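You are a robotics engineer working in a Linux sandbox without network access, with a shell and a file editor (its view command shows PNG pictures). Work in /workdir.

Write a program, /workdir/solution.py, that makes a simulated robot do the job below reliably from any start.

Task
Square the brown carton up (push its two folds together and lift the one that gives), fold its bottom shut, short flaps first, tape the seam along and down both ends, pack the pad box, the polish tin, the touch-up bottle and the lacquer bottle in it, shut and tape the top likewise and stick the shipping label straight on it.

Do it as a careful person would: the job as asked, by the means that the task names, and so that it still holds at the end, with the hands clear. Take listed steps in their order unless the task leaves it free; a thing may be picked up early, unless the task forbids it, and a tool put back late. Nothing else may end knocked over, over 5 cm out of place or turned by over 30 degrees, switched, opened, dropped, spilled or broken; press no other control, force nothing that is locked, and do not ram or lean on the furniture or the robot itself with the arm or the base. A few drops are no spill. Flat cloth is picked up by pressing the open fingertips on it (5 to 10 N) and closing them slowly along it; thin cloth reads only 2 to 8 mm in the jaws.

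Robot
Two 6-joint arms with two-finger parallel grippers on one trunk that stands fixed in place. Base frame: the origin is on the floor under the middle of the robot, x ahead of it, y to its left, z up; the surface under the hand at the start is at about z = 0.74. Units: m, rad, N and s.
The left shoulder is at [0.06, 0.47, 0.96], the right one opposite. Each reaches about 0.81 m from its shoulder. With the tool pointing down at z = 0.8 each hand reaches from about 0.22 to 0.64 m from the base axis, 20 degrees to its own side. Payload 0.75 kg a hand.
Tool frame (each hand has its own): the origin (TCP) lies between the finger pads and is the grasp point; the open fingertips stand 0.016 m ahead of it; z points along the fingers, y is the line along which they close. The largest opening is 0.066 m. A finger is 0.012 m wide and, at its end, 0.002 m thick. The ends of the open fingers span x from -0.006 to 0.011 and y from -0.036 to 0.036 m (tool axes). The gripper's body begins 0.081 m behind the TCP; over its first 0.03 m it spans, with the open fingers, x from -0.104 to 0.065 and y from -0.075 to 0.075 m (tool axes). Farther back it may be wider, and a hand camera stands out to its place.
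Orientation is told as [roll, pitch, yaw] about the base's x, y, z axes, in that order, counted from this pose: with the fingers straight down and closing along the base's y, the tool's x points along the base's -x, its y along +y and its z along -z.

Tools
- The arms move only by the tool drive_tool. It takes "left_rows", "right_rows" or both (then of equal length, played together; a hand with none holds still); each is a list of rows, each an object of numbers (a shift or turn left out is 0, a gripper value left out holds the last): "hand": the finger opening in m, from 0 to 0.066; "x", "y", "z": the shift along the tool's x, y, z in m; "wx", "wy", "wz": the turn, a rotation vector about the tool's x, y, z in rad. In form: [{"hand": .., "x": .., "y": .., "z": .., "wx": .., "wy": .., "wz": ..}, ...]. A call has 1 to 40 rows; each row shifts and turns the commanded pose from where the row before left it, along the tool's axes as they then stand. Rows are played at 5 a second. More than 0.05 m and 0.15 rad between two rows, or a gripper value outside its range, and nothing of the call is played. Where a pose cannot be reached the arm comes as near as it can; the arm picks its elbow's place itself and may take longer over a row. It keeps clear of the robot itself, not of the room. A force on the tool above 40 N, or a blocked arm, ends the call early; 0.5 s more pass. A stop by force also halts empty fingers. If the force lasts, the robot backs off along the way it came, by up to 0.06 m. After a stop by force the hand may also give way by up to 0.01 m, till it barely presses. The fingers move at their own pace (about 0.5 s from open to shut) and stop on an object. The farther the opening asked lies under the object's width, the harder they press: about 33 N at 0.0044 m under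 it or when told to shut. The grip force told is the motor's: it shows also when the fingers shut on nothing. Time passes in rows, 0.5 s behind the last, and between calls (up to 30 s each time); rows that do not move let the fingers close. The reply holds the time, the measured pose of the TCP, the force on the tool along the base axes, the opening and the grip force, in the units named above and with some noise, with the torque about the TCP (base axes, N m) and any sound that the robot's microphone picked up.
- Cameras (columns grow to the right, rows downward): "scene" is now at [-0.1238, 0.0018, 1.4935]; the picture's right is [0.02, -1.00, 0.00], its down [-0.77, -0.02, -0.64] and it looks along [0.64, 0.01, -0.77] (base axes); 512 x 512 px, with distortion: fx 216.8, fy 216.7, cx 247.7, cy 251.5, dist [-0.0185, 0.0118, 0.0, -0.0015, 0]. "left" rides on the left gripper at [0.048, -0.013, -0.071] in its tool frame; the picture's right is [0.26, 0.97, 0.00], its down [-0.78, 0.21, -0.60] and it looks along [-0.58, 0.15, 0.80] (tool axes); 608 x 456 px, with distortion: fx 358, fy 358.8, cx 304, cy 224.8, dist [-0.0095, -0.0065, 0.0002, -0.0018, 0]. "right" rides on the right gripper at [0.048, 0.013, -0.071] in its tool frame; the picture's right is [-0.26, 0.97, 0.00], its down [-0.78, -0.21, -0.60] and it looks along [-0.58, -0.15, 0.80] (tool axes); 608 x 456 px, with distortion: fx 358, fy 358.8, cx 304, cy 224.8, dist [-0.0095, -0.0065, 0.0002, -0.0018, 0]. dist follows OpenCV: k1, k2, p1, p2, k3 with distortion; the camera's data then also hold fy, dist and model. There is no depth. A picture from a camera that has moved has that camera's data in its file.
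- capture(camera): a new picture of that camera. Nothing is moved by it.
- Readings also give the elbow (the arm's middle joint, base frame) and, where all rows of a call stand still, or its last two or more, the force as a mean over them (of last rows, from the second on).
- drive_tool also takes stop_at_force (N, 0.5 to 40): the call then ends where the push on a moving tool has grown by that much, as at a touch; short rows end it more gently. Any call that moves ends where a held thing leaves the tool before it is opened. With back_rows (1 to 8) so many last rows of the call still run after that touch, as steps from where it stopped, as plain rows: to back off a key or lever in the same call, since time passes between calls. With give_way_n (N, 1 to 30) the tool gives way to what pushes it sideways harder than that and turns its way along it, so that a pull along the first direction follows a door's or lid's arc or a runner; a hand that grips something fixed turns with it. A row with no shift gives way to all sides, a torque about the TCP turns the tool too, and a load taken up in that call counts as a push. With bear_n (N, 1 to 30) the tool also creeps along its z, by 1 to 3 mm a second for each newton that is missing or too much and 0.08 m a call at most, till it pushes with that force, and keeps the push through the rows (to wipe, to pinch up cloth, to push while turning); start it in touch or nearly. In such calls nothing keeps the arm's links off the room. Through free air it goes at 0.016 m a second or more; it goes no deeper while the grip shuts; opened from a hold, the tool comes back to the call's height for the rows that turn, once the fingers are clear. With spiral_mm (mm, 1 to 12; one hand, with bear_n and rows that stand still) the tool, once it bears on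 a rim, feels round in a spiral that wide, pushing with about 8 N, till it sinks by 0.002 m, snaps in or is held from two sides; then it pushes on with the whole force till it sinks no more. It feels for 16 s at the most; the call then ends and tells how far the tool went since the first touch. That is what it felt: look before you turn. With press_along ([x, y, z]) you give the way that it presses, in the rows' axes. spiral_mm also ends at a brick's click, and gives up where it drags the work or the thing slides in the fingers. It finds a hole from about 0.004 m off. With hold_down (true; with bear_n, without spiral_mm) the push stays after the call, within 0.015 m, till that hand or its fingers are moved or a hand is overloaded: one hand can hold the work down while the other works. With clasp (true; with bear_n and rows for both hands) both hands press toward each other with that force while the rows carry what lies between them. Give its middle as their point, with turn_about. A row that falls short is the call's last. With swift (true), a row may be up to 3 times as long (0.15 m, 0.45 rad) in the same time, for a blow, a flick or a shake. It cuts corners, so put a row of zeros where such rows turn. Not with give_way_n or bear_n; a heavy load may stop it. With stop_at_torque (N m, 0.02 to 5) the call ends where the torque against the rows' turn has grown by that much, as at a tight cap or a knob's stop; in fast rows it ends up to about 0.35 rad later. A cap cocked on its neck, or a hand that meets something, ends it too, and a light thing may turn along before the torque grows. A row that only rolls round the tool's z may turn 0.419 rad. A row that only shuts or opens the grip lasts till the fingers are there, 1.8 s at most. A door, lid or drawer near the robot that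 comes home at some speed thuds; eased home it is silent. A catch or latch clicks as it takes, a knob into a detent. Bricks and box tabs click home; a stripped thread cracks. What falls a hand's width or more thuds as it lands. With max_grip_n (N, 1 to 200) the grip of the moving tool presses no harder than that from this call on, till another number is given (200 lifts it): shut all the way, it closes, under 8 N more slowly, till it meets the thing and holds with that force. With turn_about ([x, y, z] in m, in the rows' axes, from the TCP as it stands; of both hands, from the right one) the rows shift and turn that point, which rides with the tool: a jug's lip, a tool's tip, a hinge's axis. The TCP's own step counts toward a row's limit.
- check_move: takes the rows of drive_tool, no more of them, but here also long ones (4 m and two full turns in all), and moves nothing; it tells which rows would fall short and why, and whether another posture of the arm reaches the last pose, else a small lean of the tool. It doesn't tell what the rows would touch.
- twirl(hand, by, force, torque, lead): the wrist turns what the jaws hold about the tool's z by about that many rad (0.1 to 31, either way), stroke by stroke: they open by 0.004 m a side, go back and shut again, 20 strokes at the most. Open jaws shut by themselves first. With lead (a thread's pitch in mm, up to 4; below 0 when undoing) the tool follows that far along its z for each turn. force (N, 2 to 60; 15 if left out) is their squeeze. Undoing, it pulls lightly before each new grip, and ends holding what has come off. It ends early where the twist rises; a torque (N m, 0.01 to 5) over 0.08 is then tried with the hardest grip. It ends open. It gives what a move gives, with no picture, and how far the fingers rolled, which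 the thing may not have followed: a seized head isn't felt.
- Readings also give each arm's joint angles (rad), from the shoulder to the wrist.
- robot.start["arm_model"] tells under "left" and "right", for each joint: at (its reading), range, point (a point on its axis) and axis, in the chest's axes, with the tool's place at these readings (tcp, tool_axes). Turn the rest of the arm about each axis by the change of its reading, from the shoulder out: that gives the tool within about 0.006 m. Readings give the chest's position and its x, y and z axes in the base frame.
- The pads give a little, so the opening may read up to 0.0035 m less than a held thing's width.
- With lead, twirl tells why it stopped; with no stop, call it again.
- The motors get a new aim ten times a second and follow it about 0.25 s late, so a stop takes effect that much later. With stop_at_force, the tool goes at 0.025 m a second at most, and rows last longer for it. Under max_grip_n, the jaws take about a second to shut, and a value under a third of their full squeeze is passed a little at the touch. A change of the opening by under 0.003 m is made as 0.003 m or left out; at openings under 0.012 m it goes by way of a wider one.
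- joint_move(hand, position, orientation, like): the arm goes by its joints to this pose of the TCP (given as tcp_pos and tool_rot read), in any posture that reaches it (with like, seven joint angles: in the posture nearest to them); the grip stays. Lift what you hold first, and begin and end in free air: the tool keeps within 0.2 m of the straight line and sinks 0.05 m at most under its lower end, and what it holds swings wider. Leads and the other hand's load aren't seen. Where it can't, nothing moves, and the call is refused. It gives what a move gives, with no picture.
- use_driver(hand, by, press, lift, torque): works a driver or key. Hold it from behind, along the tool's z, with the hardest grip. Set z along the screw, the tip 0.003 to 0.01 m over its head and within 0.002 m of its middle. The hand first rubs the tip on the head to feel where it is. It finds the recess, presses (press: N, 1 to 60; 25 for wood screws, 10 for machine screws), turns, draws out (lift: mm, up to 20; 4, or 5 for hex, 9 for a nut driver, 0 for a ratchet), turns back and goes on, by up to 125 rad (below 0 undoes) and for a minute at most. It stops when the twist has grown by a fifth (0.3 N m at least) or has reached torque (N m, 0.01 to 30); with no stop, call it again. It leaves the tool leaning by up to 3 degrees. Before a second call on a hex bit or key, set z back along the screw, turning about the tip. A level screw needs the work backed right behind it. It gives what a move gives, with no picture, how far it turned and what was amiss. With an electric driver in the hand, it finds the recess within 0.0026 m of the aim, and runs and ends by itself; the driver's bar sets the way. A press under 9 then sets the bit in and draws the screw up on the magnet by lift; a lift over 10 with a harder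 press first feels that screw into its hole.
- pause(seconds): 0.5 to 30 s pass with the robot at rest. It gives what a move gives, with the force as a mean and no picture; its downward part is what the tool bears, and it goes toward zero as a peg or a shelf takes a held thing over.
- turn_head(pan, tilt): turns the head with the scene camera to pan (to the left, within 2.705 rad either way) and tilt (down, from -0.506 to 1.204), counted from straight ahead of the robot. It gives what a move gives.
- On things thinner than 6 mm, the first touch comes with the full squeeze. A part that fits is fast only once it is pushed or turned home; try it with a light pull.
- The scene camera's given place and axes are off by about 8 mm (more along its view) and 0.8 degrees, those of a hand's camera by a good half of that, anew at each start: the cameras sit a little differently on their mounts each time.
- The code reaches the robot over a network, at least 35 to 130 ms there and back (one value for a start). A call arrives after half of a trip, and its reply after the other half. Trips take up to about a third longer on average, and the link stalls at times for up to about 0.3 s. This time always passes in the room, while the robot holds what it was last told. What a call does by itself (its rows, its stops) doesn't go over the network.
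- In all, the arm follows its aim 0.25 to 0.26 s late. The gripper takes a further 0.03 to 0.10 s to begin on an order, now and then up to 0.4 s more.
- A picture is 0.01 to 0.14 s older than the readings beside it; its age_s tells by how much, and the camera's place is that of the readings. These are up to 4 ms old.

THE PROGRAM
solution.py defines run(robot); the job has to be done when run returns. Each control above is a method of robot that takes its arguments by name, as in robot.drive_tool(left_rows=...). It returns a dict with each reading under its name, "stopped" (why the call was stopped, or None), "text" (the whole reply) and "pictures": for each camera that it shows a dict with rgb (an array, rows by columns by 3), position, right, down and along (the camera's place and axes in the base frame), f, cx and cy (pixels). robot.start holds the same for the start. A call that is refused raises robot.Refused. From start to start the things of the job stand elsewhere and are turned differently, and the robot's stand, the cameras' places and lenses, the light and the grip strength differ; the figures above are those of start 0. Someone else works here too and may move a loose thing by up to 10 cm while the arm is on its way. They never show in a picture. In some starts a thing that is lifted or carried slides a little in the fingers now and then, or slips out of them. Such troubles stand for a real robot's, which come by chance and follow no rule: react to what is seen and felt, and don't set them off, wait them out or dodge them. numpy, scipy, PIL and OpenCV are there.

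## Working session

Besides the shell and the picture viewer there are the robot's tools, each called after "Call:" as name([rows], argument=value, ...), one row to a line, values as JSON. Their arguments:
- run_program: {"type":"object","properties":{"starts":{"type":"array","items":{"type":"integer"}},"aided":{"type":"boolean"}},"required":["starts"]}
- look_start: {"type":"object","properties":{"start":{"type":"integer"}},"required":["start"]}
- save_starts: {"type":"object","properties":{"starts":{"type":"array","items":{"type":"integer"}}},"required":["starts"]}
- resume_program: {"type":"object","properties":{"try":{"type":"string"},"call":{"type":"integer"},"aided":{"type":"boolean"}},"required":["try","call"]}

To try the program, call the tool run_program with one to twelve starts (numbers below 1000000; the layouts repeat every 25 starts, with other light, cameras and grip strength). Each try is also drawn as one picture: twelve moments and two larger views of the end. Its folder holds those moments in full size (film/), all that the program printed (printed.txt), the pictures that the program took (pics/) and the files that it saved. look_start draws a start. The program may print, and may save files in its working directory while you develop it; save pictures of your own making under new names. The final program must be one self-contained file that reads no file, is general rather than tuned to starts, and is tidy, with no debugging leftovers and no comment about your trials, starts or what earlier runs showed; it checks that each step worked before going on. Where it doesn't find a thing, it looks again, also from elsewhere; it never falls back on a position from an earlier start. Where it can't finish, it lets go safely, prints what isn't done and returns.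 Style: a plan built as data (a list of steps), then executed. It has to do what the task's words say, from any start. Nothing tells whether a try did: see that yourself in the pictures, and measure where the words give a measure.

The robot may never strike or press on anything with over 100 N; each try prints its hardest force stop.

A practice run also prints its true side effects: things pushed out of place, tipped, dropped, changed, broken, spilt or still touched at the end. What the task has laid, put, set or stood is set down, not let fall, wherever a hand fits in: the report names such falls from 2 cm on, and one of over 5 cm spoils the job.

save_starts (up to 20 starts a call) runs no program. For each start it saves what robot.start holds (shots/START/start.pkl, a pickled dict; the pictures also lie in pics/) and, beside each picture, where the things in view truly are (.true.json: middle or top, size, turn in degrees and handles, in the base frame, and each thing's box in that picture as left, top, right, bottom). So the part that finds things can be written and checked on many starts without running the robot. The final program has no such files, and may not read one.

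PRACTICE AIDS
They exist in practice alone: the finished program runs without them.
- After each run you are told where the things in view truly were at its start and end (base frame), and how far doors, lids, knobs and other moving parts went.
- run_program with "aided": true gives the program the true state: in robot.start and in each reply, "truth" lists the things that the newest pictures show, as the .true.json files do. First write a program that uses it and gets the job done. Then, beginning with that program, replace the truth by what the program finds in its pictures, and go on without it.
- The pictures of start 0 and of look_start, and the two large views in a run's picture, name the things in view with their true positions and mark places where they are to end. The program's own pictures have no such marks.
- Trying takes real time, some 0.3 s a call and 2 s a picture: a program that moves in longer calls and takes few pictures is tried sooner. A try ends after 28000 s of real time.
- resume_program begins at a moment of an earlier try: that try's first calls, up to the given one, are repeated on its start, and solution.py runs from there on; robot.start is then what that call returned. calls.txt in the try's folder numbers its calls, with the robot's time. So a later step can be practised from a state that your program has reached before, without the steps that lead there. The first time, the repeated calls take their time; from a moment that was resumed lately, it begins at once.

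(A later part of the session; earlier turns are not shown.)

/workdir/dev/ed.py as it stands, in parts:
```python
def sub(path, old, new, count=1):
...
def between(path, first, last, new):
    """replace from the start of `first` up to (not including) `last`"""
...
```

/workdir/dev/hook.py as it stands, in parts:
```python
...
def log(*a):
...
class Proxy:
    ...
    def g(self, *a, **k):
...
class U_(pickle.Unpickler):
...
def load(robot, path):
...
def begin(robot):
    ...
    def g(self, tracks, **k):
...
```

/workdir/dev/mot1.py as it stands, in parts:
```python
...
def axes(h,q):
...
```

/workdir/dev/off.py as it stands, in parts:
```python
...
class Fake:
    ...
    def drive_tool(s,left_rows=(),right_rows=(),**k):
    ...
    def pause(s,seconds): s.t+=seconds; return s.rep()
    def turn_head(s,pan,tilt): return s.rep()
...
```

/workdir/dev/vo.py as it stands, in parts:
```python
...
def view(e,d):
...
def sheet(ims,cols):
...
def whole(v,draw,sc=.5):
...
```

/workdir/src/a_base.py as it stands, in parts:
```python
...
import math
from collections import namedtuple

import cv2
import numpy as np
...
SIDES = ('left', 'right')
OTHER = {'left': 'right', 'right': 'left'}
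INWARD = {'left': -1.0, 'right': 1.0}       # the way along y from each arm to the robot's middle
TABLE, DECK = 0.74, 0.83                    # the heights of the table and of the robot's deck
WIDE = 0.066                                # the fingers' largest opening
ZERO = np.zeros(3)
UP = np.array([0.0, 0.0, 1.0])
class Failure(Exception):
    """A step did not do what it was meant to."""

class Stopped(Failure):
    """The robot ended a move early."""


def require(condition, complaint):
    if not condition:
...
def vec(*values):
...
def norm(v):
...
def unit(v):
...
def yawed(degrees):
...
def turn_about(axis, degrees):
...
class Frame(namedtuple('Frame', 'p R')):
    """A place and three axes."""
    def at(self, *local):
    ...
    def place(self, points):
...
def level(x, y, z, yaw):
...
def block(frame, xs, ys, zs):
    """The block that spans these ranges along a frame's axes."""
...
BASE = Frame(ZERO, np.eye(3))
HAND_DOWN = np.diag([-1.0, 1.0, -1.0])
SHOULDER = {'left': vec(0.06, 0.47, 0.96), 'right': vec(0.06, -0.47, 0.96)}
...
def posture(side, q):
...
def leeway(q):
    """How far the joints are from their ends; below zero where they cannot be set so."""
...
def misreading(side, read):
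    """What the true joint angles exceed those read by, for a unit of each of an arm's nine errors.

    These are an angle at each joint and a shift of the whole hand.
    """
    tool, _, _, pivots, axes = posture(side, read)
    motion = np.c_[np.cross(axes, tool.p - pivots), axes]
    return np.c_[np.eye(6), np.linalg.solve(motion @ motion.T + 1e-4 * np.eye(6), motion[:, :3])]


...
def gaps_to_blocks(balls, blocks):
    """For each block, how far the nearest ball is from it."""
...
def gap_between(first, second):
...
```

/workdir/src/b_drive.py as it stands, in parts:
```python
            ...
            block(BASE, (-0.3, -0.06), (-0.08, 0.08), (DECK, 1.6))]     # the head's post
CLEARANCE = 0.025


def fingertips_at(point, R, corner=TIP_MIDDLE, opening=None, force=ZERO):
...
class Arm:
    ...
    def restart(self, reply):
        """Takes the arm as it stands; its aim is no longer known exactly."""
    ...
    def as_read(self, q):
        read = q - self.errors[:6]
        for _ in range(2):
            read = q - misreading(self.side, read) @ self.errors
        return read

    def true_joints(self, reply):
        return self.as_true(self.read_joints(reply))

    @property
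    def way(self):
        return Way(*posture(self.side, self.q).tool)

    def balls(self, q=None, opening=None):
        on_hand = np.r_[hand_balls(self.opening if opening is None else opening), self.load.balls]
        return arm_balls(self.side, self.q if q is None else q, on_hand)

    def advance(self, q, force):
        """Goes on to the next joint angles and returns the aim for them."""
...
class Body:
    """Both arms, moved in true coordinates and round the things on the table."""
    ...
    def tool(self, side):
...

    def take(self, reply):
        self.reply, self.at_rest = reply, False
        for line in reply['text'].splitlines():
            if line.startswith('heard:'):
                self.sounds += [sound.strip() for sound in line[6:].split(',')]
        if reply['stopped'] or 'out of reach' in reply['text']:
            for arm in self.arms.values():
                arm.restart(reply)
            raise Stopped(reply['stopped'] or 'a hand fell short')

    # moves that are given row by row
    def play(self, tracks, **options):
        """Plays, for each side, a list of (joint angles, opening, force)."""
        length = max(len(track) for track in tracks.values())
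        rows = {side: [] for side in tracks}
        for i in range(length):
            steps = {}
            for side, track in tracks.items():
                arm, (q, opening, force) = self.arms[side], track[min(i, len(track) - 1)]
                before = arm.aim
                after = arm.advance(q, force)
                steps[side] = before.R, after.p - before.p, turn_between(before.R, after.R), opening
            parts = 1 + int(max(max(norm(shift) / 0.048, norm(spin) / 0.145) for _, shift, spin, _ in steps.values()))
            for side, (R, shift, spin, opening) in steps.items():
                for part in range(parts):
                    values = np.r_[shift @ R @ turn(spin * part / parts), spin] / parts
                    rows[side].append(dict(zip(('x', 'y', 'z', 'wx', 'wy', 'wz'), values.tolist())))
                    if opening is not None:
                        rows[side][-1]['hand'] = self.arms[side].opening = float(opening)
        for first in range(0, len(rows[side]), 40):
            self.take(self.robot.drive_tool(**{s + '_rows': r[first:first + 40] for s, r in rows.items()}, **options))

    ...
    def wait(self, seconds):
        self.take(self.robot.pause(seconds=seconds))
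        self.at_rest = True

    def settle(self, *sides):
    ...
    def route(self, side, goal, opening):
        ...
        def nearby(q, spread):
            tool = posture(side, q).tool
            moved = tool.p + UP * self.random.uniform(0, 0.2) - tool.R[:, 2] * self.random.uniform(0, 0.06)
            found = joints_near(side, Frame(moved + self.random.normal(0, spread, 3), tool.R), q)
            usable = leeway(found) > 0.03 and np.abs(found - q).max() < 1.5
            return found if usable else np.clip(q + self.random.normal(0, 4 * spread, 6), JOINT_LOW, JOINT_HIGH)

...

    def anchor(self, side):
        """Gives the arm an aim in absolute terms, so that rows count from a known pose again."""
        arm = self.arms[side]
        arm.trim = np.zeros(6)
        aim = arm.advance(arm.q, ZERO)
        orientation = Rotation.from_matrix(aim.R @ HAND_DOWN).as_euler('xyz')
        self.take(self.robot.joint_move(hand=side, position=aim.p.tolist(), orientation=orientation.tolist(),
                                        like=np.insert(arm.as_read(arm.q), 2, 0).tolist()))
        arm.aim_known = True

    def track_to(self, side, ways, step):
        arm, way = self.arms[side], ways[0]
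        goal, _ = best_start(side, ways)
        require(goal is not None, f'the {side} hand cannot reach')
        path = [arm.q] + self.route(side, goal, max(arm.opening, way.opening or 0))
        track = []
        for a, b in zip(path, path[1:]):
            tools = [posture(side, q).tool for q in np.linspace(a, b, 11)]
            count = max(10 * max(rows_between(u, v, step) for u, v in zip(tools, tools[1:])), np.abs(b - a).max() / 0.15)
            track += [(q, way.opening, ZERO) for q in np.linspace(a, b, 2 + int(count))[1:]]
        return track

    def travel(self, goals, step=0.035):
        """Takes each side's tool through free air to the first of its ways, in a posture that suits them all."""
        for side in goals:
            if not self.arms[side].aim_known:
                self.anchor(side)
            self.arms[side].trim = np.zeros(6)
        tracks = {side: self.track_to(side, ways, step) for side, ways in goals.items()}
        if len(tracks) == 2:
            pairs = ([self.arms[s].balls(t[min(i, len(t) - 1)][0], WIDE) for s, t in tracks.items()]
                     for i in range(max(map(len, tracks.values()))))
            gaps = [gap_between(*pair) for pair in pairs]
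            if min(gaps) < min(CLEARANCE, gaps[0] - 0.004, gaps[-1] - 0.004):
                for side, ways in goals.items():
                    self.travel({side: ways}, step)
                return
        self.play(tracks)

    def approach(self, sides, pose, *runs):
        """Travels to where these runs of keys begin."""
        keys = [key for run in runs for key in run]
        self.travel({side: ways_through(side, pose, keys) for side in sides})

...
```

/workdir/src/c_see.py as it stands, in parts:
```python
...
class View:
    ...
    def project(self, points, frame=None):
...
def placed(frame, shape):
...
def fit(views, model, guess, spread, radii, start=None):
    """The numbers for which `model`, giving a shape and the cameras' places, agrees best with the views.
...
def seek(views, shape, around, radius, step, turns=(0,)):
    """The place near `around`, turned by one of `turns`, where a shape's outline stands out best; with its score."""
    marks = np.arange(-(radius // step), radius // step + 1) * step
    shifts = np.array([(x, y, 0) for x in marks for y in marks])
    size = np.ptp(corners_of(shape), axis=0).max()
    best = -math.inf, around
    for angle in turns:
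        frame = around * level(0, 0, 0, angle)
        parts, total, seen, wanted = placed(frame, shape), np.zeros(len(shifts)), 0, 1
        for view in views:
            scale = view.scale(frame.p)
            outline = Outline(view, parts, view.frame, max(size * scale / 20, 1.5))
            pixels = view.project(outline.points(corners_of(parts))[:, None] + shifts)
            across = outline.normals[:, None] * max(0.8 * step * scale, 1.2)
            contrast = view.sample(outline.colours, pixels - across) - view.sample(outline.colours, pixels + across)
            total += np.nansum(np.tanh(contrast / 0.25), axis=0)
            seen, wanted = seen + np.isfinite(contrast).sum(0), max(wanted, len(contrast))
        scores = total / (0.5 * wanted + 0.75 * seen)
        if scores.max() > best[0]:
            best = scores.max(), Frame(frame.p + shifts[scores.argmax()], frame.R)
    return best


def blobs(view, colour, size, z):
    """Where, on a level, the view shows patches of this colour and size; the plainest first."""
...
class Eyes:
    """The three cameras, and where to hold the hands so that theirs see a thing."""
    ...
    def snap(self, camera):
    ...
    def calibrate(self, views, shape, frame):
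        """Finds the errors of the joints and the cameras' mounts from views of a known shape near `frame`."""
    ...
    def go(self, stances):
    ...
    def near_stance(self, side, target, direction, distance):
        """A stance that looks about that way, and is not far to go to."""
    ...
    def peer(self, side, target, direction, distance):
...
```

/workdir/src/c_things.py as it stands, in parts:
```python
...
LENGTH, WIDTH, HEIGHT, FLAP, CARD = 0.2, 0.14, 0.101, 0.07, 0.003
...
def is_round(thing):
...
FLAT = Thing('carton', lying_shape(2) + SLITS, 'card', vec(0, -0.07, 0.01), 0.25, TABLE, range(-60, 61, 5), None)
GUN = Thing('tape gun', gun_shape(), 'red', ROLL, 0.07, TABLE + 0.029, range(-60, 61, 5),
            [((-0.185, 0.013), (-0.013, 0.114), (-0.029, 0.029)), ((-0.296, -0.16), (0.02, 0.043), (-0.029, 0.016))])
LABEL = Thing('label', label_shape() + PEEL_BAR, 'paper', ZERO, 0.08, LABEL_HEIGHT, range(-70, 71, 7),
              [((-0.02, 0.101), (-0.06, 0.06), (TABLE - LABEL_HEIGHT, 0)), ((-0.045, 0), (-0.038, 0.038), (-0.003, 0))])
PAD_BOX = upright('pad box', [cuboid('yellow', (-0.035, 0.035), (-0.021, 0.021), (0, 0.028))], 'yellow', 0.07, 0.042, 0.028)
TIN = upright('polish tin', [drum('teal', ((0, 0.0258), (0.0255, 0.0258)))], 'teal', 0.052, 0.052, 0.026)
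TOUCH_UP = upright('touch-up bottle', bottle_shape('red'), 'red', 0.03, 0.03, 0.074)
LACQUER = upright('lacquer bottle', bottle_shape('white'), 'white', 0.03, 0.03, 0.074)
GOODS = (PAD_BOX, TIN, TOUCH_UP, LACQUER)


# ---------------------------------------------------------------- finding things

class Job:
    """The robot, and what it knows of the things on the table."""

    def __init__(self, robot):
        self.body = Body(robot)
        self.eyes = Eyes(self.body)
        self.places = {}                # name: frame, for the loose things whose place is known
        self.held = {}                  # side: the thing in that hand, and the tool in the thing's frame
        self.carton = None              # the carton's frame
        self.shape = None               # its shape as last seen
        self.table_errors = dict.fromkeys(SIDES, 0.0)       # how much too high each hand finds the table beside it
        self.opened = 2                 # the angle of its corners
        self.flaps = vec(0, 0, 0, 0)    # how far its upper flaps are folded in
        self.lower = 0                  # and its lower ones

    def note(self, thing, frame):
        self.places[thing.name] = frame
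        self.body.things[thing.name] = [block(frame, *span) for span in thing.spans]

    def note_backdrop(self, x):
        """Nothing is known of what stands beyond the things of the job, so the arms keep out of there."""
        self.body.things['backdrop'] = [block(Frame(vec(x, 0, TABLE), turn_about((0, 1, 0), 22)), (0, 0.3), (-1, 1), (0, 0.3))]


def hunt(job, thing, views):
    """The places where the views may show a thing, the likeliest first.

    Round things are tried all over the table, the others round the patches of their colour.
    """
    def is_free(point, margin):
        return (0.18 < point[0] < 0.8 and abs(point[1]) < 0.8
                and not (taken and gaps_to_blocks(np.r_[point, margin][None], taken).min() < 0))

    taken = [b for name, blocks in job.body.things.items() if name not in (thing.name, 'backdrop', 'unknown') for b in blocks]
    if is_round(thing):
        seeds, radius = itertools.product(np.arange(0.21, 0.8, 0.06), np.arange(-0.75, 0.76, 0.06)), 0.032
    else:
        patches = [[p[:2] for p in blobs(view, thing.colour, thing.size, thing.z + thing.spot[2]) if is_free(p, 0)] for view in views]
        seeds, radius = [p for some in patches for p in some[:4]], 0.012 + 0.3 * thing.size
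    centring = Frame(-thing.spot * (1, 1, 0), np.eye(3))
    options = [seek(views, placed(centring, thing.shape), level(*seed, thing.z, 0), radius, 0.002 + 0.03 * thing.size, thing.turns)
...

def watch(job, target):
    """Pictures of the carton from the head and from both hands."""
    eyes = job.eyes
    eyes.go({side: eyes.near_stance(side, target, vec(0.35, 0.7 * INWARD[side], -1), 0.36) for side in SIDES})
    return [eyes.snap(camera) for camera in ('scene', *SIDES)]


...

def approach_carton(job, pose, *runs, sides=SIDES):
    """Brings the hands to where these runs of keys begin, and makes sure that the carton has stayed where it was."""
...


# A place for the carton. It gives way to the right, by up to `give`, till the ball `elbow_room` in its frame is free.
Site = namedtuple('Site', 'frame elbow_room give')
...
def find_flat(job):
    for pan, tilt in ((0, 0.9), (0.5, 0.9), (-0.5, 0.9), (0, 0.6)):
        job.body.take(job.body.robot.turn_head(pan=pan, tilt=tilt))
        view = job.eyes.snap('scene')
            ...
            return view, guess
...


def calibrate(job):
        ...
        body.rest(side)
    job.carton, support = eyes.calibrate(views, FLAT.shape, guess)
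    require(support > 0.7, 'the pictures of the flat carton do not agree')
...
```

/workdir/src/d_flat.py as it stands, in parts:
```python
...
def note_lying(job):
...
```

```bash
cd /workdir && ls runs/078_start2/film runs/078_start2/pics | head -30; tail -12 runs/078_start2/log.txt | cut -c1-220; tail -8 runs/078_start18/log.txt | cut -c1-220; ls runs/078_start2/cap* | tail -1; ls runs/078_start18/cap* | tail -1
```

```text
runs/078_start2/film:
00_0s.png
01_173s.png
02_527s.png
03_727s.png
04_895s.png
05_1021s.png
06_1275s.png
07_1361s.png
08_1472s.png
09_1498s.png
10_1556s.png
11_1609s.png

runs/078_start2/pics:
000_left.json
000_left.png
000_right.json
000_right.png
000_scene.json
000_scene.png
007_scene.json
007_scene.png
010_left.json
010_left.png
014_left.json
014_left.png
018_left.json
018_left.png
021_left.json
   fit #805 c236 approach_carton sup 0.85 seen 187 [0.001 0.002 0.027]
   fit #809 c238 measure_label sup 0.87 seen 107 [-0.    -0.002 -0.155 24.055]
   #810 c238 lay_label 0.018,0.06,35,0 ft=90 kt=90 lt=94 lw=88 rt=92 mid(368 -67 792) c(441 -69 792) y-93 t90 | miss (-1 0 6) (1 0 3) op (0 66) 
   #812 c238 lay_label 0.001,0.008,35,0 ft=90 kt=90 lt=94 lw=88 rt=92 mid(368 -66 792) c(440 -68 792) y-93 t90 | miss (-1 0 1) (1 0 3) op (0 66) 
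   #814 c238 lay_label 0.035,0,8 ft=90 kt=90 lt=94 lw=88 rt=92 mid(368 -66 792) c(440 -67 792) y-92 t90 | miss (-1 1 -2) (1 0 1) op (0 40) 
   #816 c238 lay_label -0.06,0.05,35,0.008 ft=90 kt=90 lt=94 lw=88 rt=92 mid(368 -66 792) c(440 -67 792) y-92 t90 | miss (0 0 -1) (1 0 1) op (8 40) 
   #820 c238 lay_label -0.04,0.05,0 ft=90 kt=90 lt=93 lw=88 rt=92 mid(368 -66 792) c(440 -67 792) y-93 t90 | miss (-3 3 3) (2 0 3) op (8 40) 
   fit #825 c241 attempt sup 0.88 seen 559 [  0.001   0.001   0.106  91.071 126.144  86.493  80.752  86.469]
   LOOK #825 c241 (368 -71 842) y87.5 [ 91 126  86  81  86] | true ft=90 kt=90 lb=89 lt=93 lw=88 rb=89 rt=92 mid(368 -66 792) c(440 -67 792) y-93 t90
   meas #830 c244 stick_label<action label sup 0.90 seen 156 (390 -74 845) y-91 err (-1 -6 1) y0.2 tilt 1
## take the hands away #830 c244 t=1605
## end #831 c244 t=1609
   #978 c296 lay_label 0.035,0,8 ft=90 kt=90 lt=90 lw=87 rt=90 mid(368 -145 792) c(440 -145 792) y-93 t90 | miss (2 1 8) (1 2 2) op (0 40) 
   #980 c296 lay_label -0.06,0.05,42,0.008 ft=90 kt=90 lt=90 lw=87 rt=90 mid(368 -145 792) c(440 -145 792) y-93 t90 | miss (0 2 2) (0 1 0) op (8 40) 
   #984 c296 lay_label -0.04,0.05,0 ft=90 kt=90 lt=90 lw=87 rt=90 mid(368 -145 792) c(439 -145 792) y-93 t90 | miss (-3 1 2) (-1 0 0) op (8 40) 
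   fit #989 c299 attempt sup 0.87 seen 535 [-0.     0.    -0.032 92.262 99.417 85.545 79.714 86.993]
   LOOK #989 c299 (365 -147 842) y87.1 [92 99 86 80 87] | true ft=90 kt=90 lb=89 lt=90 lw=87 rb=89 rt=90 mid(368 -145 792) c(439 -145 792) y-93 t90
   meas #994 c302 stick_label<action label sup 0.79 seen 151 (386 -145 845) y-93 err (-2 -1 1) y-0.4 tilt 0
## take the hands away #994 c302 t=1854
## end #995 c302 t=1858
runs/078_start2/cap243.pkl
runs/078_start18/cap301.pkl
```

```bash
cd /workdir && python - <<'E'
import pickle,cv2,numpy as np
ims=[]
for s,ids in ((2,(242,243)),(18,(300,301))):
    for i in ids:
        d=pickle.load(open('runs/078_start%d/cap%03d.pkl'%(s,i),'rb')); ims.append(cv2.rotate(np.ascontiguousarray(d['pic']['rgb'][:,:,::-1]),cv2.ROTATE_180))
cv2.imwrite('/tmp/m.png',np.vstack([np.hstack(ims[:2]),np.hstack(ims[2:])]))
E
```

```text
(no output)
```

View /tmp/m.png

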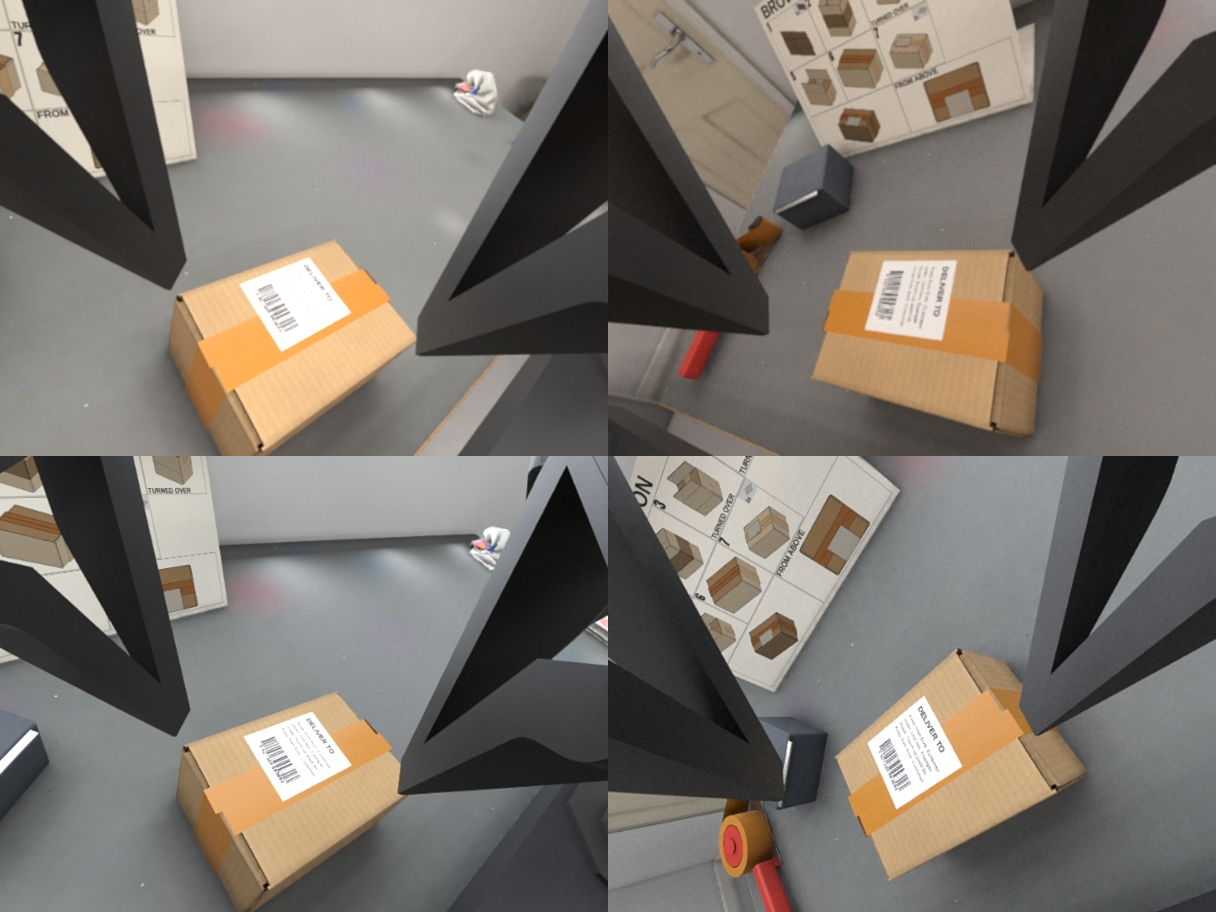

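```bash
cd /workdir && export OMP_NUM_THREADS=1 OPENBLAS_NUM_THREADS=1 && cat >> dev/vo.py <<'E'
class U_(pickle.Unpickler):
    def persistent_load(s, n): return globals()[n]
def state(run,st,call=None):
    fs=sorted(glob.glob('/workdir/runs/%03d_start%d/state_*.pkl'%(run,st))); f=fs[-1] if call is None else [x for x in fs if int(x.split('state_')[1][:4])<=call][-1]
    class U(U_):
        def find_class(s,m,n): return globals()[n] if n in globals() and not m.startswith(('numpy','builtins')) else super().find_class(m,n)
    return U(open(f,'rb')).load()
def cap(run,st,i): return pickle.load(open('/workdir/runs/%03d_start%d/cap%03d.pkl'%(run,st,i),'rb'))
E
python - <<'E'
exec(open('dev/vo.py').read())
import re
ims=[]
for st in (2,18,5):
    L=open('runs/078_start%d/log.txt'%st).read().split('\n')
    for l in L:
        if l.startswith(('## turn it','## stick',"## tape the")):
            n,c=map(int,re.search(r'#(\d+) c(\d+)',l).groups()); job,_=state(78,st,n); box=job.carton
            vs=[view(job.eyes,cap(78,st,i)) for i in range(c-3,c)]
            print(st,l[:20])
            for v in vs:
                pts=[(a,0,CARD) for a in np.linspace(-.085,.085,5)]+[(w*.103,0,-.022) for w in (-1,1)]; nor=[UP]*5+[-box.R[:,0],box.R[:,0]]
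                o=[]
                for p,n_ in zip(pts,nor):
                    P=box.place([vec(*p)+(0,y,0) for y in (-.012,.012,-.045,.045)]); f=unit(v.frame.p-P[0])@n_
                    u=v.project(P).round().astype(int); ok=(u>=0).all() and (u<v.size).all() and not v.hidden[u[:,1],u[:,0]].any()
                    o.append('%.2f/%.2f(%.1f)'%(v.saturation[u[:2,1],u[:2,0]].mean(),v.saturation[u[2:,1],u[2:,0]].mean(),f) if ok and f>0 else '      -       ')
                if 'tape' not in l or v.camera=='right': print('   ',v.camera[0],*o)
            if 'tape' not in l: ims+=[whole(v,[]) for v in vs]
sheet(ims,6)
E
```

```text
2 ## tape the bottom #
    r 0.39/0.35(0.8) 0.37/0.35(0.8) 0.25/0.36(0.7) 0.38/0.36(0.6)       -              -              -       
2 ## turn it over #446
    s 0.46/0.35(0.8) 0.46/0.35(0.8) 0.47/0.36(0.8) 0.49/0.37(0.7) 0.53/0.35(0.7) 0.63/0.38(0.4)       -       
    l       -        0.61/0.37(0.6) 0.47/0.37(0.7) 0.42/0.37(0.7) 0.40/0.36(0.7)       -              -       
    r 0.67/0.36(0.8) 0.66/0.36(0.8) 0.63/0.36(0.7) 0.59/0.36(0.6)       -        0.68/0.39(0.4)       -       
2 ## tape the top #685
    r 0.39/0.33(0.9) 0.35/0.36(0.8) 0.20/0.36(0.7) 0.36/0.36(0.7) 0.35/0.36(0.6) 0.38/0.38(0.4)       -       
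2 ## stick the label o
    s 0.47/0.35(0.8) 0.48/0.36(0.8) 0.49/0.36(0.8) 0.51/0.36(0.8) 0.54/0.35(0.8) 0.59/0.39(0.3)       -       
    l 0.66/0.37(0.7) 0.59/0.37(0.7) 0.47/0.37(0.7) 0.43/0.37(0.7) 0.42/0.36(0.7)       -              -       
    r 0.66/0.36(0.9) 0.64/0.36(0.8) 0.61/0.37(0.7) 0.59/0.36(0.7) 0.56/0.36(0.6) 0.65/0.39(0.4)       -       
18 ## tape the bottom #
    r 0.40/0.36(0.8) 0.37/0.36(0.8) 0.40/0.37(0.7) 0.37/0.37(0.7) 0.37/0.36(0.6)       -              -       
18 ## turn it over #551
    s 0.46/0.36(0.8) 0.47/0.36(0.8) 0.49/0.36(0.8) 0.51/0.37(0.8) 0.51/0.34(0.7) 0.61/0.39(0.3)       -       
    l 0.64/0.37(0.6) 0.56/0.37(0.7) 0.45/0.37(0.7) 0.42/0.37(0.7) 0.42/0.37(0.7)       -              -       
    r 0.65/0.37(0.9) 0.63/0.36(0.8) 0.61/0.36(0.7) 0.59/0.37(0.7) 0.57/0.36(0.6) 0.65/0.39(0.4)       -       
18 ## tape the top #789
    r 0.38/0.38(0.9) 0.36/0.36(0.8) 0.19/0.36(0.7) 0.36/0.37(0.7) 0.35/0.36(0.6) 0.38/0.38(0.4)       -       
18 ## stick the label o
    s 0.48/0.36(0.8) 0.49/0.36(0.8) 0.52/0.36(0.8) 0.56/0.36(0.8) 0.58/0.36(0.8) 0.60/0.38(0.3)       -       
    l 0.61/0.37(0.6) 0.49/0.38(0.7) 0.43/0.37(0.7) 0.42/0.38(0.7) 0.42/0.37(0.7)       -              -       
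    r 0.66/0.36(0.9) 0.63/0.36(0.8) 0.60/0.36(0.7) 0.58/0.36(0.7) 0.54/0.35(0.6) 0.64/0.37(0.4)       -       
5 ## tape the bottom #
    r 0.39/0.35(0.9) 0.37/0.37(0.8) 0.38/0.37(0.7) 0.37/0.37(0.7) 0.37/0.37(0.6)       -              -       
5 ## turn it over #548
    s 0.49/0.37(0.8) 0.50/0.37(0.8) 0.50/0.37(0.8) 0.51/0.38(0.8) 0.51/0.35(0.7) 0.62/0.39(0.3)       -       
    l 0.67/0.37(0.6) 0.62/0.37(0.7) 0.50/0.38(0.7) 0.46/0.37(0.7) 0.45/0.37(0.7)       -              -       
    r 0.67/0.37(0.8) 0.65/0.37(0.8) 0.63/0.37(0.7) 0.62/0.37(0.6) 0.60/0.37(0.6) 0.63/0.38(0.4)       -       
5 ## tape the top #792
    r 0.38/0.33(0.9) 0.36/0.36(0.8) 0.32/0.37(0.7) 0.36/0.36(0.7) 0.37/0.37(0.6) 0.38/0.38(0.4)       -       
5 ## stick the label o
    s 0.50/0.36(0.8) 0.51/0.37(0.8) 0.52/0.37(0.8) 0.53/0.38(0.8) 0.56/0.36(0.8) 0.61/0.37(0.3)       -       
    l 0.68/0.38(0.7) 0.64/0.38(0.7) 0.53/0.38(0.7) 0.45/0.38(0.7) 0.44/0.37(0.7)       -              -       
    r 0.67/0.36(0.9) 0.67/0.37(0.8) 0.64/0.37(0.7) 0.61/0.37(0.7) 0.58/0.36(0.6) 0.65/0.38(0.4)       -       
```

```bash
cd /workdir && cp -r src src_078 && python - <<'E'
exec(open('dev/ed.py').read())
A,B,C,T='src/a_base.py','src/b_drive.py','src/c_see.py','src/c_things.py'
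sub(A,'''    tool, _, _, pivots, axes = posture(side, read)
    motion = np.c_[np.cross(axes, tool.p - pivots), axes]
    return np.c_[np.eye(6), np.linalg.solve(motion @ motion.T + 1e-4 * np.eye(6), motion[:, :3])]
''','''    _, _, wrist, pivots, axes = posture(side, read)
    by_arm = np.linalg.inv(np.cross(axes[:3], wrist - pivots[:3]).T)
    by_wrist = -np.linalg.solve(axes[3:] @ axes[3:].T + 0.002 * np.eye(3), axes[3:] @ axes[:3].T @ by_arm)
    return np.c_[np.eye(6), np.r_[by_arm, by_wrist]]
''')
sub(A,'''class Stopped(Failure):
    """The robot ended a move early."""


''','')
sub(A,'from collections import namedtuple\n','from collections import namedtuple\nfrom functools import partial\n')
sub(A,'''    @property
    def inverse(self):''','''    def moved(self, shift, angle=0.0):
        """Shifted along the base's axes and turned about the vertical."""
        return Frame(self.p + shift, yawed(angle) @ self.R)

    @property
    def is_upright(self):
        return self.R[2, 2] > 0.9

    @property
    def inverse(self):''')
between(B,'    def take(self, reply):',"            raise Stopped(reply['stopped'] or 'a hand fell short')\n",'''    def order(self, control, **arguments):
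        """Calls one of the robot's controls; a call that is refused, stopped or falls short is a failure."""
        try:
            reply = getattr(self.robot, control)(**arguments)
        except self.robot.Refused as refusal:
            trouble = str(refusal)
        else:
            self.reply, self.at_rest = reply, control == 'pause'
            for line in reply['text'].splitlines():
                if line.startswith('heard:'):
                    self.sounds += [sound.strip() for sound in line[6:].split(',')]
            trouble = reply['stopped'] or ('out of reach' in reply['text'] and 'a hand fell short')
        if trouble:
            for arm in self.arms.values():
                arm.restart(self.reply)
            raise Failure(trouble)
''')
E
cat dev/ed.py; grep -n "def order" -A22 src/b_drive.py | head -40
```

```text
def sub(path, old, new, count=1):
    s = open(path).read(); assert s.count(old) >= 1, (path, old); assert count == 0 or s.count(old) == 1, ('many', path, old)
    open(path, 'w').write(s.replace(old, new))
def between(path, first, last, new):
    """replace from the start of `first` up to (not including) `last`"""
    s = open(path).read(); i = s.index(first); j = s.index(last, i + 1) if last else len(s); open(path, 'w').write(s[:i] + new + s[j:])
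121:    def order(self, control, **arguments):
122-        """Calls one of the robot's controls; a call that is refused, stopped or falls short is a failure."""
123-        try:
124-            reply = getattr(self.robot, control)(**arguments)
125-        except self.robot.Refused as refusal:
126-            trouble = str(refusal)
127-        else:
128-            self.reply, self.at_rest = reply, control == 'pause'
129-            for line in reply['text'].splitlines():
130-                if line.startswith('heard:'):
131-                    self.sounds += [sound.strip() for sound in line[6:].split(',')]
132-            trouble = reply['stopped'] or ('out of reach' in reply['text'] and 'a hand fell short')
133-        if trouble:
134-            for arm in self.arms.values():
135-                arm.restart(self.reply)
136-            raise Failure(trouble)
137-            raise Stopped(reply['stopped'] or 'a hand fell short')
138-
139-    # moves that are given row by row
140-
141-    def play(self, tracks, **options):
142-        """Plays, for each side, a list of (joint angles, opening, force)."""
143-        length = max(len(track) for track in tracks.values())
```

```bash
cd /workdir && python - <<'E'
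exec(open('dev/ed.py').read())
A,B,C,T='src/a_base.py','src/b_drive.py','src/c_see.py','src/c_things.py'
sub(B,"            raise Stopped(reply['stopped'] or 'a hand fell short')\n","")
sub(B,"            self.take(self.robot.drive_tool(**{s + '_rows': r[first:first + 40] for s, r in rows.items()}, **options))",
      "            self.order('drive_tool', **{s + '_rows': r[first:first + 40] for s, r in rows.items()}, **options)")
sub(B,'''        self.take(self.robot.pause(seconds=seconds))
        self.at_rest = True
''','''        self.order('pause', seconds=seconds)
''')
sub(B,"CLEARANCE = 0.025\n","CLEARANCE = 0.025\nSTRAIGHT = 0.15                 # rows cannot steer a wrist that is bent by less\n")
between(B,'    def anchor(self, side):','    def track_to(','''    def jump(self, side, q):
        """Goes a short way by the joints. The aim is given in absolute terms, so rows count from a known pose again."""
        arm = self.arms[side]
        arm.trim = np.zeros(6)
        aim = arm.advance(q, ZERO)
        orientation = Rotation.from_matrix(aim.R @ HAND_DOWN).as_euler('xyz')
        self.order('joint_move', hand=side, position=aim.p.tolist(), orientation=orientation.tolist(),
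                   like=np.insert(arm.as_read(q), 2, 0).tolist())
        arm.aim_known = True

    def anchor(self):
        for side, arm in self.arms.items():
            if not arm.aim_known:
                self.jump(side, arm.q)

''')
between(B,'    def travel(self, goals','    def approach(','''    def straight_rows(self, side, track):
        """For each row of a track, whether the wrist is straight at its start or its end."""
        bends = np.abs([self.arms[side].q[4]] + [q[4] for q, _, _ in track])
        return np.minimum(bends[1:], bends[:-1]) < STRAIGHT

    def go_together(self, tracks):
        """Whether both arms can play their tracks at the same time."""
        gaps = [gap_between(*(self.arms[s].balls(t[min(i, len(t) - 1)][0], WIDE) for s, t in tracks.items()))
                for i in range(max(map(len, tracks.values())))]
        return (min(gaps) >= min(CLEARANCE, gaps[0] - 0.004, gaps[-1] - 0.004)
                and not any(self.straight_rows(side, track).any() for side, track in tracks.items()))

    def travel(self, goals, step=0.035):
        """Takes each side's tool through free air to the first of its ways, in a posture that suits them all."""
        self.anchor()
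        for side in goals:
            self.arms[side].trim = np.zeros(6)
        if len(goals) == 2 and self.go_together(tracks := {s: self.track_to(s, ways, step) for s, ways in goals.items()}):
            self.play(tracks)
            return
        for side, ways in goals.items():
            track = self.track_to(side, ways, step)
            for straight, group in itertools.groupby(zip(self.straight_rows(side, track), track), lambda pair: pair[0]):
                rows = [row for _, row in group]
                for q, _, _ in reversed(rows[::-5]) if straight else ():
                    self.jump(side, q)
                self.play({side: rows[-1:] if straight else rows})

''')
sub(B,"usable = leeway(found) > 0.03 and np.abs(found - q).max() < 1.5","usable = leeway(found) > 0.03 and np.abs(found - q).max() < 1.5")
sub(C,"        frame = around * level(0, 0, 0, angle)\n","        frame = around.moved(ZERO, angle)\n")
sub(C,"            best = scores.max(), Frame(frame.p + shifts[scores.argmax()], frame.R)","            best = scores.max(), frame.moved(shifts[scores.argmax()])")

# ---- things
sub(T,'''GOODS = (PAD_BOX, TIN, TOUCH_UP, LACQUER)
''','''GOODS = (PAD_BOX, TIN, TOUCH_UP, LACQUER)
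BOTTLES = (TOUCH_UP, LACQUER)
TOPPLED = Frame(vec(-0.037, 0, 0.0148), turn_about((0, 1, 0), 90))      # a bottle's frame as it lies on its side
FLAT_HEIGHT = 0.012
''')
between(T,'class Job:','def watch(','''class Job:
    """The robot, and what it knows of the things on the table."""

    def __init__(self, robot):
        self.body = Body(robot)
        self.eyes = Eyes(self.body)
        self.attempt = 0                # how often the step in hand has been tried before
        self.places = {}                # name: the frame in which a loose thing was last seen or set down
        self.sure = set()               # the names of those that are taken to be there still
        self.held = {}                  # side: the thing in that hand, and the tool in the thing's frame
        self.gun_home = None            # where the tape gun is to go back to
        self.pinch = None               # the pitch and skew with which the label is held
        self.table_errors = dict.fromkeys(SIDES, 0.0)       # how much too high each hand finds the table beside it
        self.carton = None              # the carton's frame
        self.shape = None               # its shape as last seen
        self.stands = False
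        self.opened = 2                 # the angle of its corners
        self.flaps = vec(0, 0, 0, 0)    # how far its upper flaps are folded in
        self.lower = 0                  # and its lower ones

    def note(self, thing, frame):
        self.places[thing.name] = frame
        self.sure.add(thing.name)
        self.body.things[thing.name] = [block(frame, *span) for span in thing.spans]

    def note_backdrop(self, x):
        """Nothing is known of what stands beyond the things of the job, so the arms keep out of there."""
        self.body.things['backdrop'] = [block(Frame(vec(x, 0, TABLE), turn_about((0, 1, 0), 22)), (0, 0.3), (-1, 1), (0, 0.3))]

    def is_on_carton(self, point):
        """Whether a good at this place stands on the carton while that is still flat."""
        ball = vec(*point[:2], TABLE, 0.001)
        return self.opened == 2 and gaps_to_blocks(ball[None], self.body.things['carton']).min() < 0

    def footing(self, thing, point):
        """A level frame at this place, at the height that the thing has there."""
        return level(*point[:2], thing.z + FLAT_HEIGHT * (thing in GOODS and self.is_on_carton(point)), 0)


def hunt(job, thing, views, toppled=False):
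    """The places where the views may show a thing, the likeliest first.

    Round things are tried all over the table, the others round the patches of their colour.
    """
    def is_free(point, margin):
        return (0.18 < point[0] < 0.8 and abs(point[1]) < 0.8
                and not (taken and gaps_to_blocks(np.r_[point, margin][None], taken).min() < 0))

    passable = {thing.name, 'backdrop', 'unknown'} | ({'carton'} if job.opened == 2 and thing.name in job.places else set())
    taken = [b for name, blocks in job.body.things.items() if name not in passable for b in blocks]
    rest = TOPPLED if toppled else Frame(-thing.spot * (1, 1, 0), np.eye(3))
    height = rest.at(*thing.spot)[2]
    if is_round(thing) and not toppled:
        seeds, radius = itertools.product(np.arange(0.21, 0.8, 0.06), np.arange(-0.75, 0.76, 0.06)), 0.032
    else:
        patches = [[p for p in blobs(view, colour, thing.size, thing.z + height) if is_free(p, 0)]
                   for view in views for colour in [thing.colour] + ['dark'] * toppled]
        seeds, radius = [p for some in patches for p in some[:4]], 0.012 + 0.3 * thing.size + 0.015 * toppled
    options = [seek(views, placed(rest, thing.shape), job.footing(thing, seed), radius, 0.002 + 0.03 * thing.size,
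                    range(0, 360, 12) if toppled else thing.turns) for seed in seeds]
    found = []
    for score, frame in sorted(options, key=lambda option: -option[0]):
        if score > 0.2 and is_free(frame.at(0, 0, height), 0.012) and all(norm(frame.p - f.p) > 0.03 for f in found):
            found.append(frame)
    return [frame * rest for frame in found]


def measure(thing, views, guess, radius, turns=(0,)):
    """A thing's place within `radius` of a guess, if the views bear it out; else None."""
    centring = Frame(-thing.spot, np.eye(3))
    shape = placed(centring, thing.shape)
    _, near = seek(views, shape, guess * centring.inverse, radius, max(radius / 9, 0.002), turns)
    result = fit(views, lambda v: (placed(near.moved(v[:3], v[3]), shape), [view.frame for view in views]),
                 np.zeros(4), (0.006, 0.006, 0.002, 8), (0.006, 0.003, 0.002))
    x, y, _, angle = result.values
    return near.moved((x, y, 0), angle) * centring if result.support > 0.42 and result.seen > 25 else None


def inspect(job, thing, guess):
    """Looks at a supposed place from near by and from two sides; returns the thing's place, or None."""
    spot = guess.at(*thing.spot)
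    side = 'left' if spot[1] > 0 else 'right'
    outward = unit((spot - SHOULDER[side]) * (1, 1, 0))
    if abs(job.body.arms[OTHER[side]].way.p[1] - spot[1]) < 0.3:
        job.body.rest(OTHER[side])
    views = [job.eyes.peer(side, spot, yawed(angle) @ outward * 0.7 - UP, 0.2 + thing.size) for angle in (-35, 35)]
    if thing in GOODS and guess.is_upright:
        return measure(thing, views, job.footing(thing, guess.p), 0.025, thing.turns)
    return measure(thing, views, guess, 0.025, range(-21, 22, 3))


def overviews(job):
    """Ever new pictures of the table, from the head and from both hands."""
    eyes = job.eyes
    for x, y in ((0.53, 0.14), (0.42, 0.45), (0.4, 0.1)):
        job.body.rest(*SIDES)
        views = [eyes.snap('scene')]
        eyes.go({side: eyes.near_stance(side, vec(x, -y * INWARD[side], TABLE), vec(x - 0.05, 0.3 * INWARD[side], -1), 0.45)
                 for side in SIDES})
        yield views + [eyes.snap(side) for side in SIDES]


def guesses(job, thing):
    if thing.name in job.places:
        yield job.places[thing.name]
    for views in overviews(job):
        yield from hunt(job, thing, views)[:2]
        if thing in BOTTLES:
            yield from hunt(job, thing, views, toppled=True)[:2]


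def locate(job, thing):
    """Makes sure of where a thing is: first where it was last, then wherever something like it shows; else None."""
    job.sure.discard(thing.name)
    for guess in guesses(job, thing):
        if frame := inspect(job, thing, guess):
            job.note(thing, frame)
            return frame
    return None


def find(job, thing):
    frame = locate(job, thing)
    require(frame, f'the {thing.name} is not to be seen')
    return frame


def confirm(job, thing, side):
    """A last look from the hand that is about to take a thing, or has just left it."""
    job.sure.discard(thing.name)
    frame = measure(thing, [job.eyes.snap(side)], job.places[thing.name], 0.008)
    require(frame, f'the {thing.name} is not where it was')
    job.note(thing, frame)
    return frame


''')
between(T,'def approach_carton(','# A place for the carton','''def confirm_carton(job, *sides):
    """Makes sure, by the head's camera and those of these hands, that the carton has stayed where it was."""
    views = [job.eyes.snap(camera) for camera in ('scene', *sides) if camera not in job.held]
    result = fit(views, lambda v: (placed(job.carton * level(*v[:2], 0, v[2]), job.shape), [view.frame for view in views]),
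                 ZERO, (0.01, 0.01, 5), (0.015, 0.008, 0.004))
    require(result.support > 0.35 and norm(result.values * (1, 1, 0.002)) < 0.012, 'the carton has been moved')


def approach_carton(job, pose, *runs, sides=SIDES):
    """Brings the hands to where these runs of keys begin."""
    job.body.approach(sides, pose, *runs)
    confirm_carton(job, *sides)


''')
sub(T,"        job.body.take(job.body.robot.turn_head(pan=pan, tilt=tilt))","        job.body.order('turn_head', pan=pan, tilt=tilt)")
between(T,"    job.carton, support = eyes.calibrate(",None,'''    frame, support = eyes.calibrate(views, FLAT.shape, guess)
    require(support > 0.7, 'the pictures of the flat carton do not agree')
    job.carton, job.shape = frame, FLAT.shape
    note_lying(job)


def is_calibrated(job):
    return job.carton is not None


def survey(job):
    """Finds all other things: roughly from afar, so that the arms keep clear of them, and then from near by."""
    views = next(overviews(job))
    for thing in (GUN, LABEL, *GOODS):
        for guess in hunt(job, thing, views)[:1]:
            job.note(thing, guess)
    job.sure.clear()
    job.note_backdrop(0.8)
    for thing in (LABEL, GUN, *sorted(GOODS, key=lambda g: -job.places.get(g.name, BASE).p[1])):
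        job.note_backdrop(max([job.places.get(LABEL.name, job.carton).p[0] + 0.12]
                              + [job.places[g.name].p[0] + 0.045 for g in GOODS if g.name in job.places]))
        find(job, thing)
    del job.body.things['unknown']


def has_surveyed(job):
    return 'unknown' not in job.body.things


''')
E
grep -n "in GOODS\|in BOTTLES" src/*.py | head
```

```text
src/c_things.py:121:        return level(*point[:2], thing.z + FLAT_HEIGHT * (thing in GOODS and self.is_on_carton(point)), 0)
src/c_things.py:171:    if thing in GOODS and guess.is_upright:
src/c_things.py:192:        if thing in BOTTLES:
src/c_things.py:320:                              + [job.places[g.name].p[0] + 0.045 for g in GOODS if g.name in job.places]))
src/g_goods.py:92:        if all(norm(job.places[other.name].p[:2] - (x, y)) > 0.09 for other in GOODS if other is not good):
```

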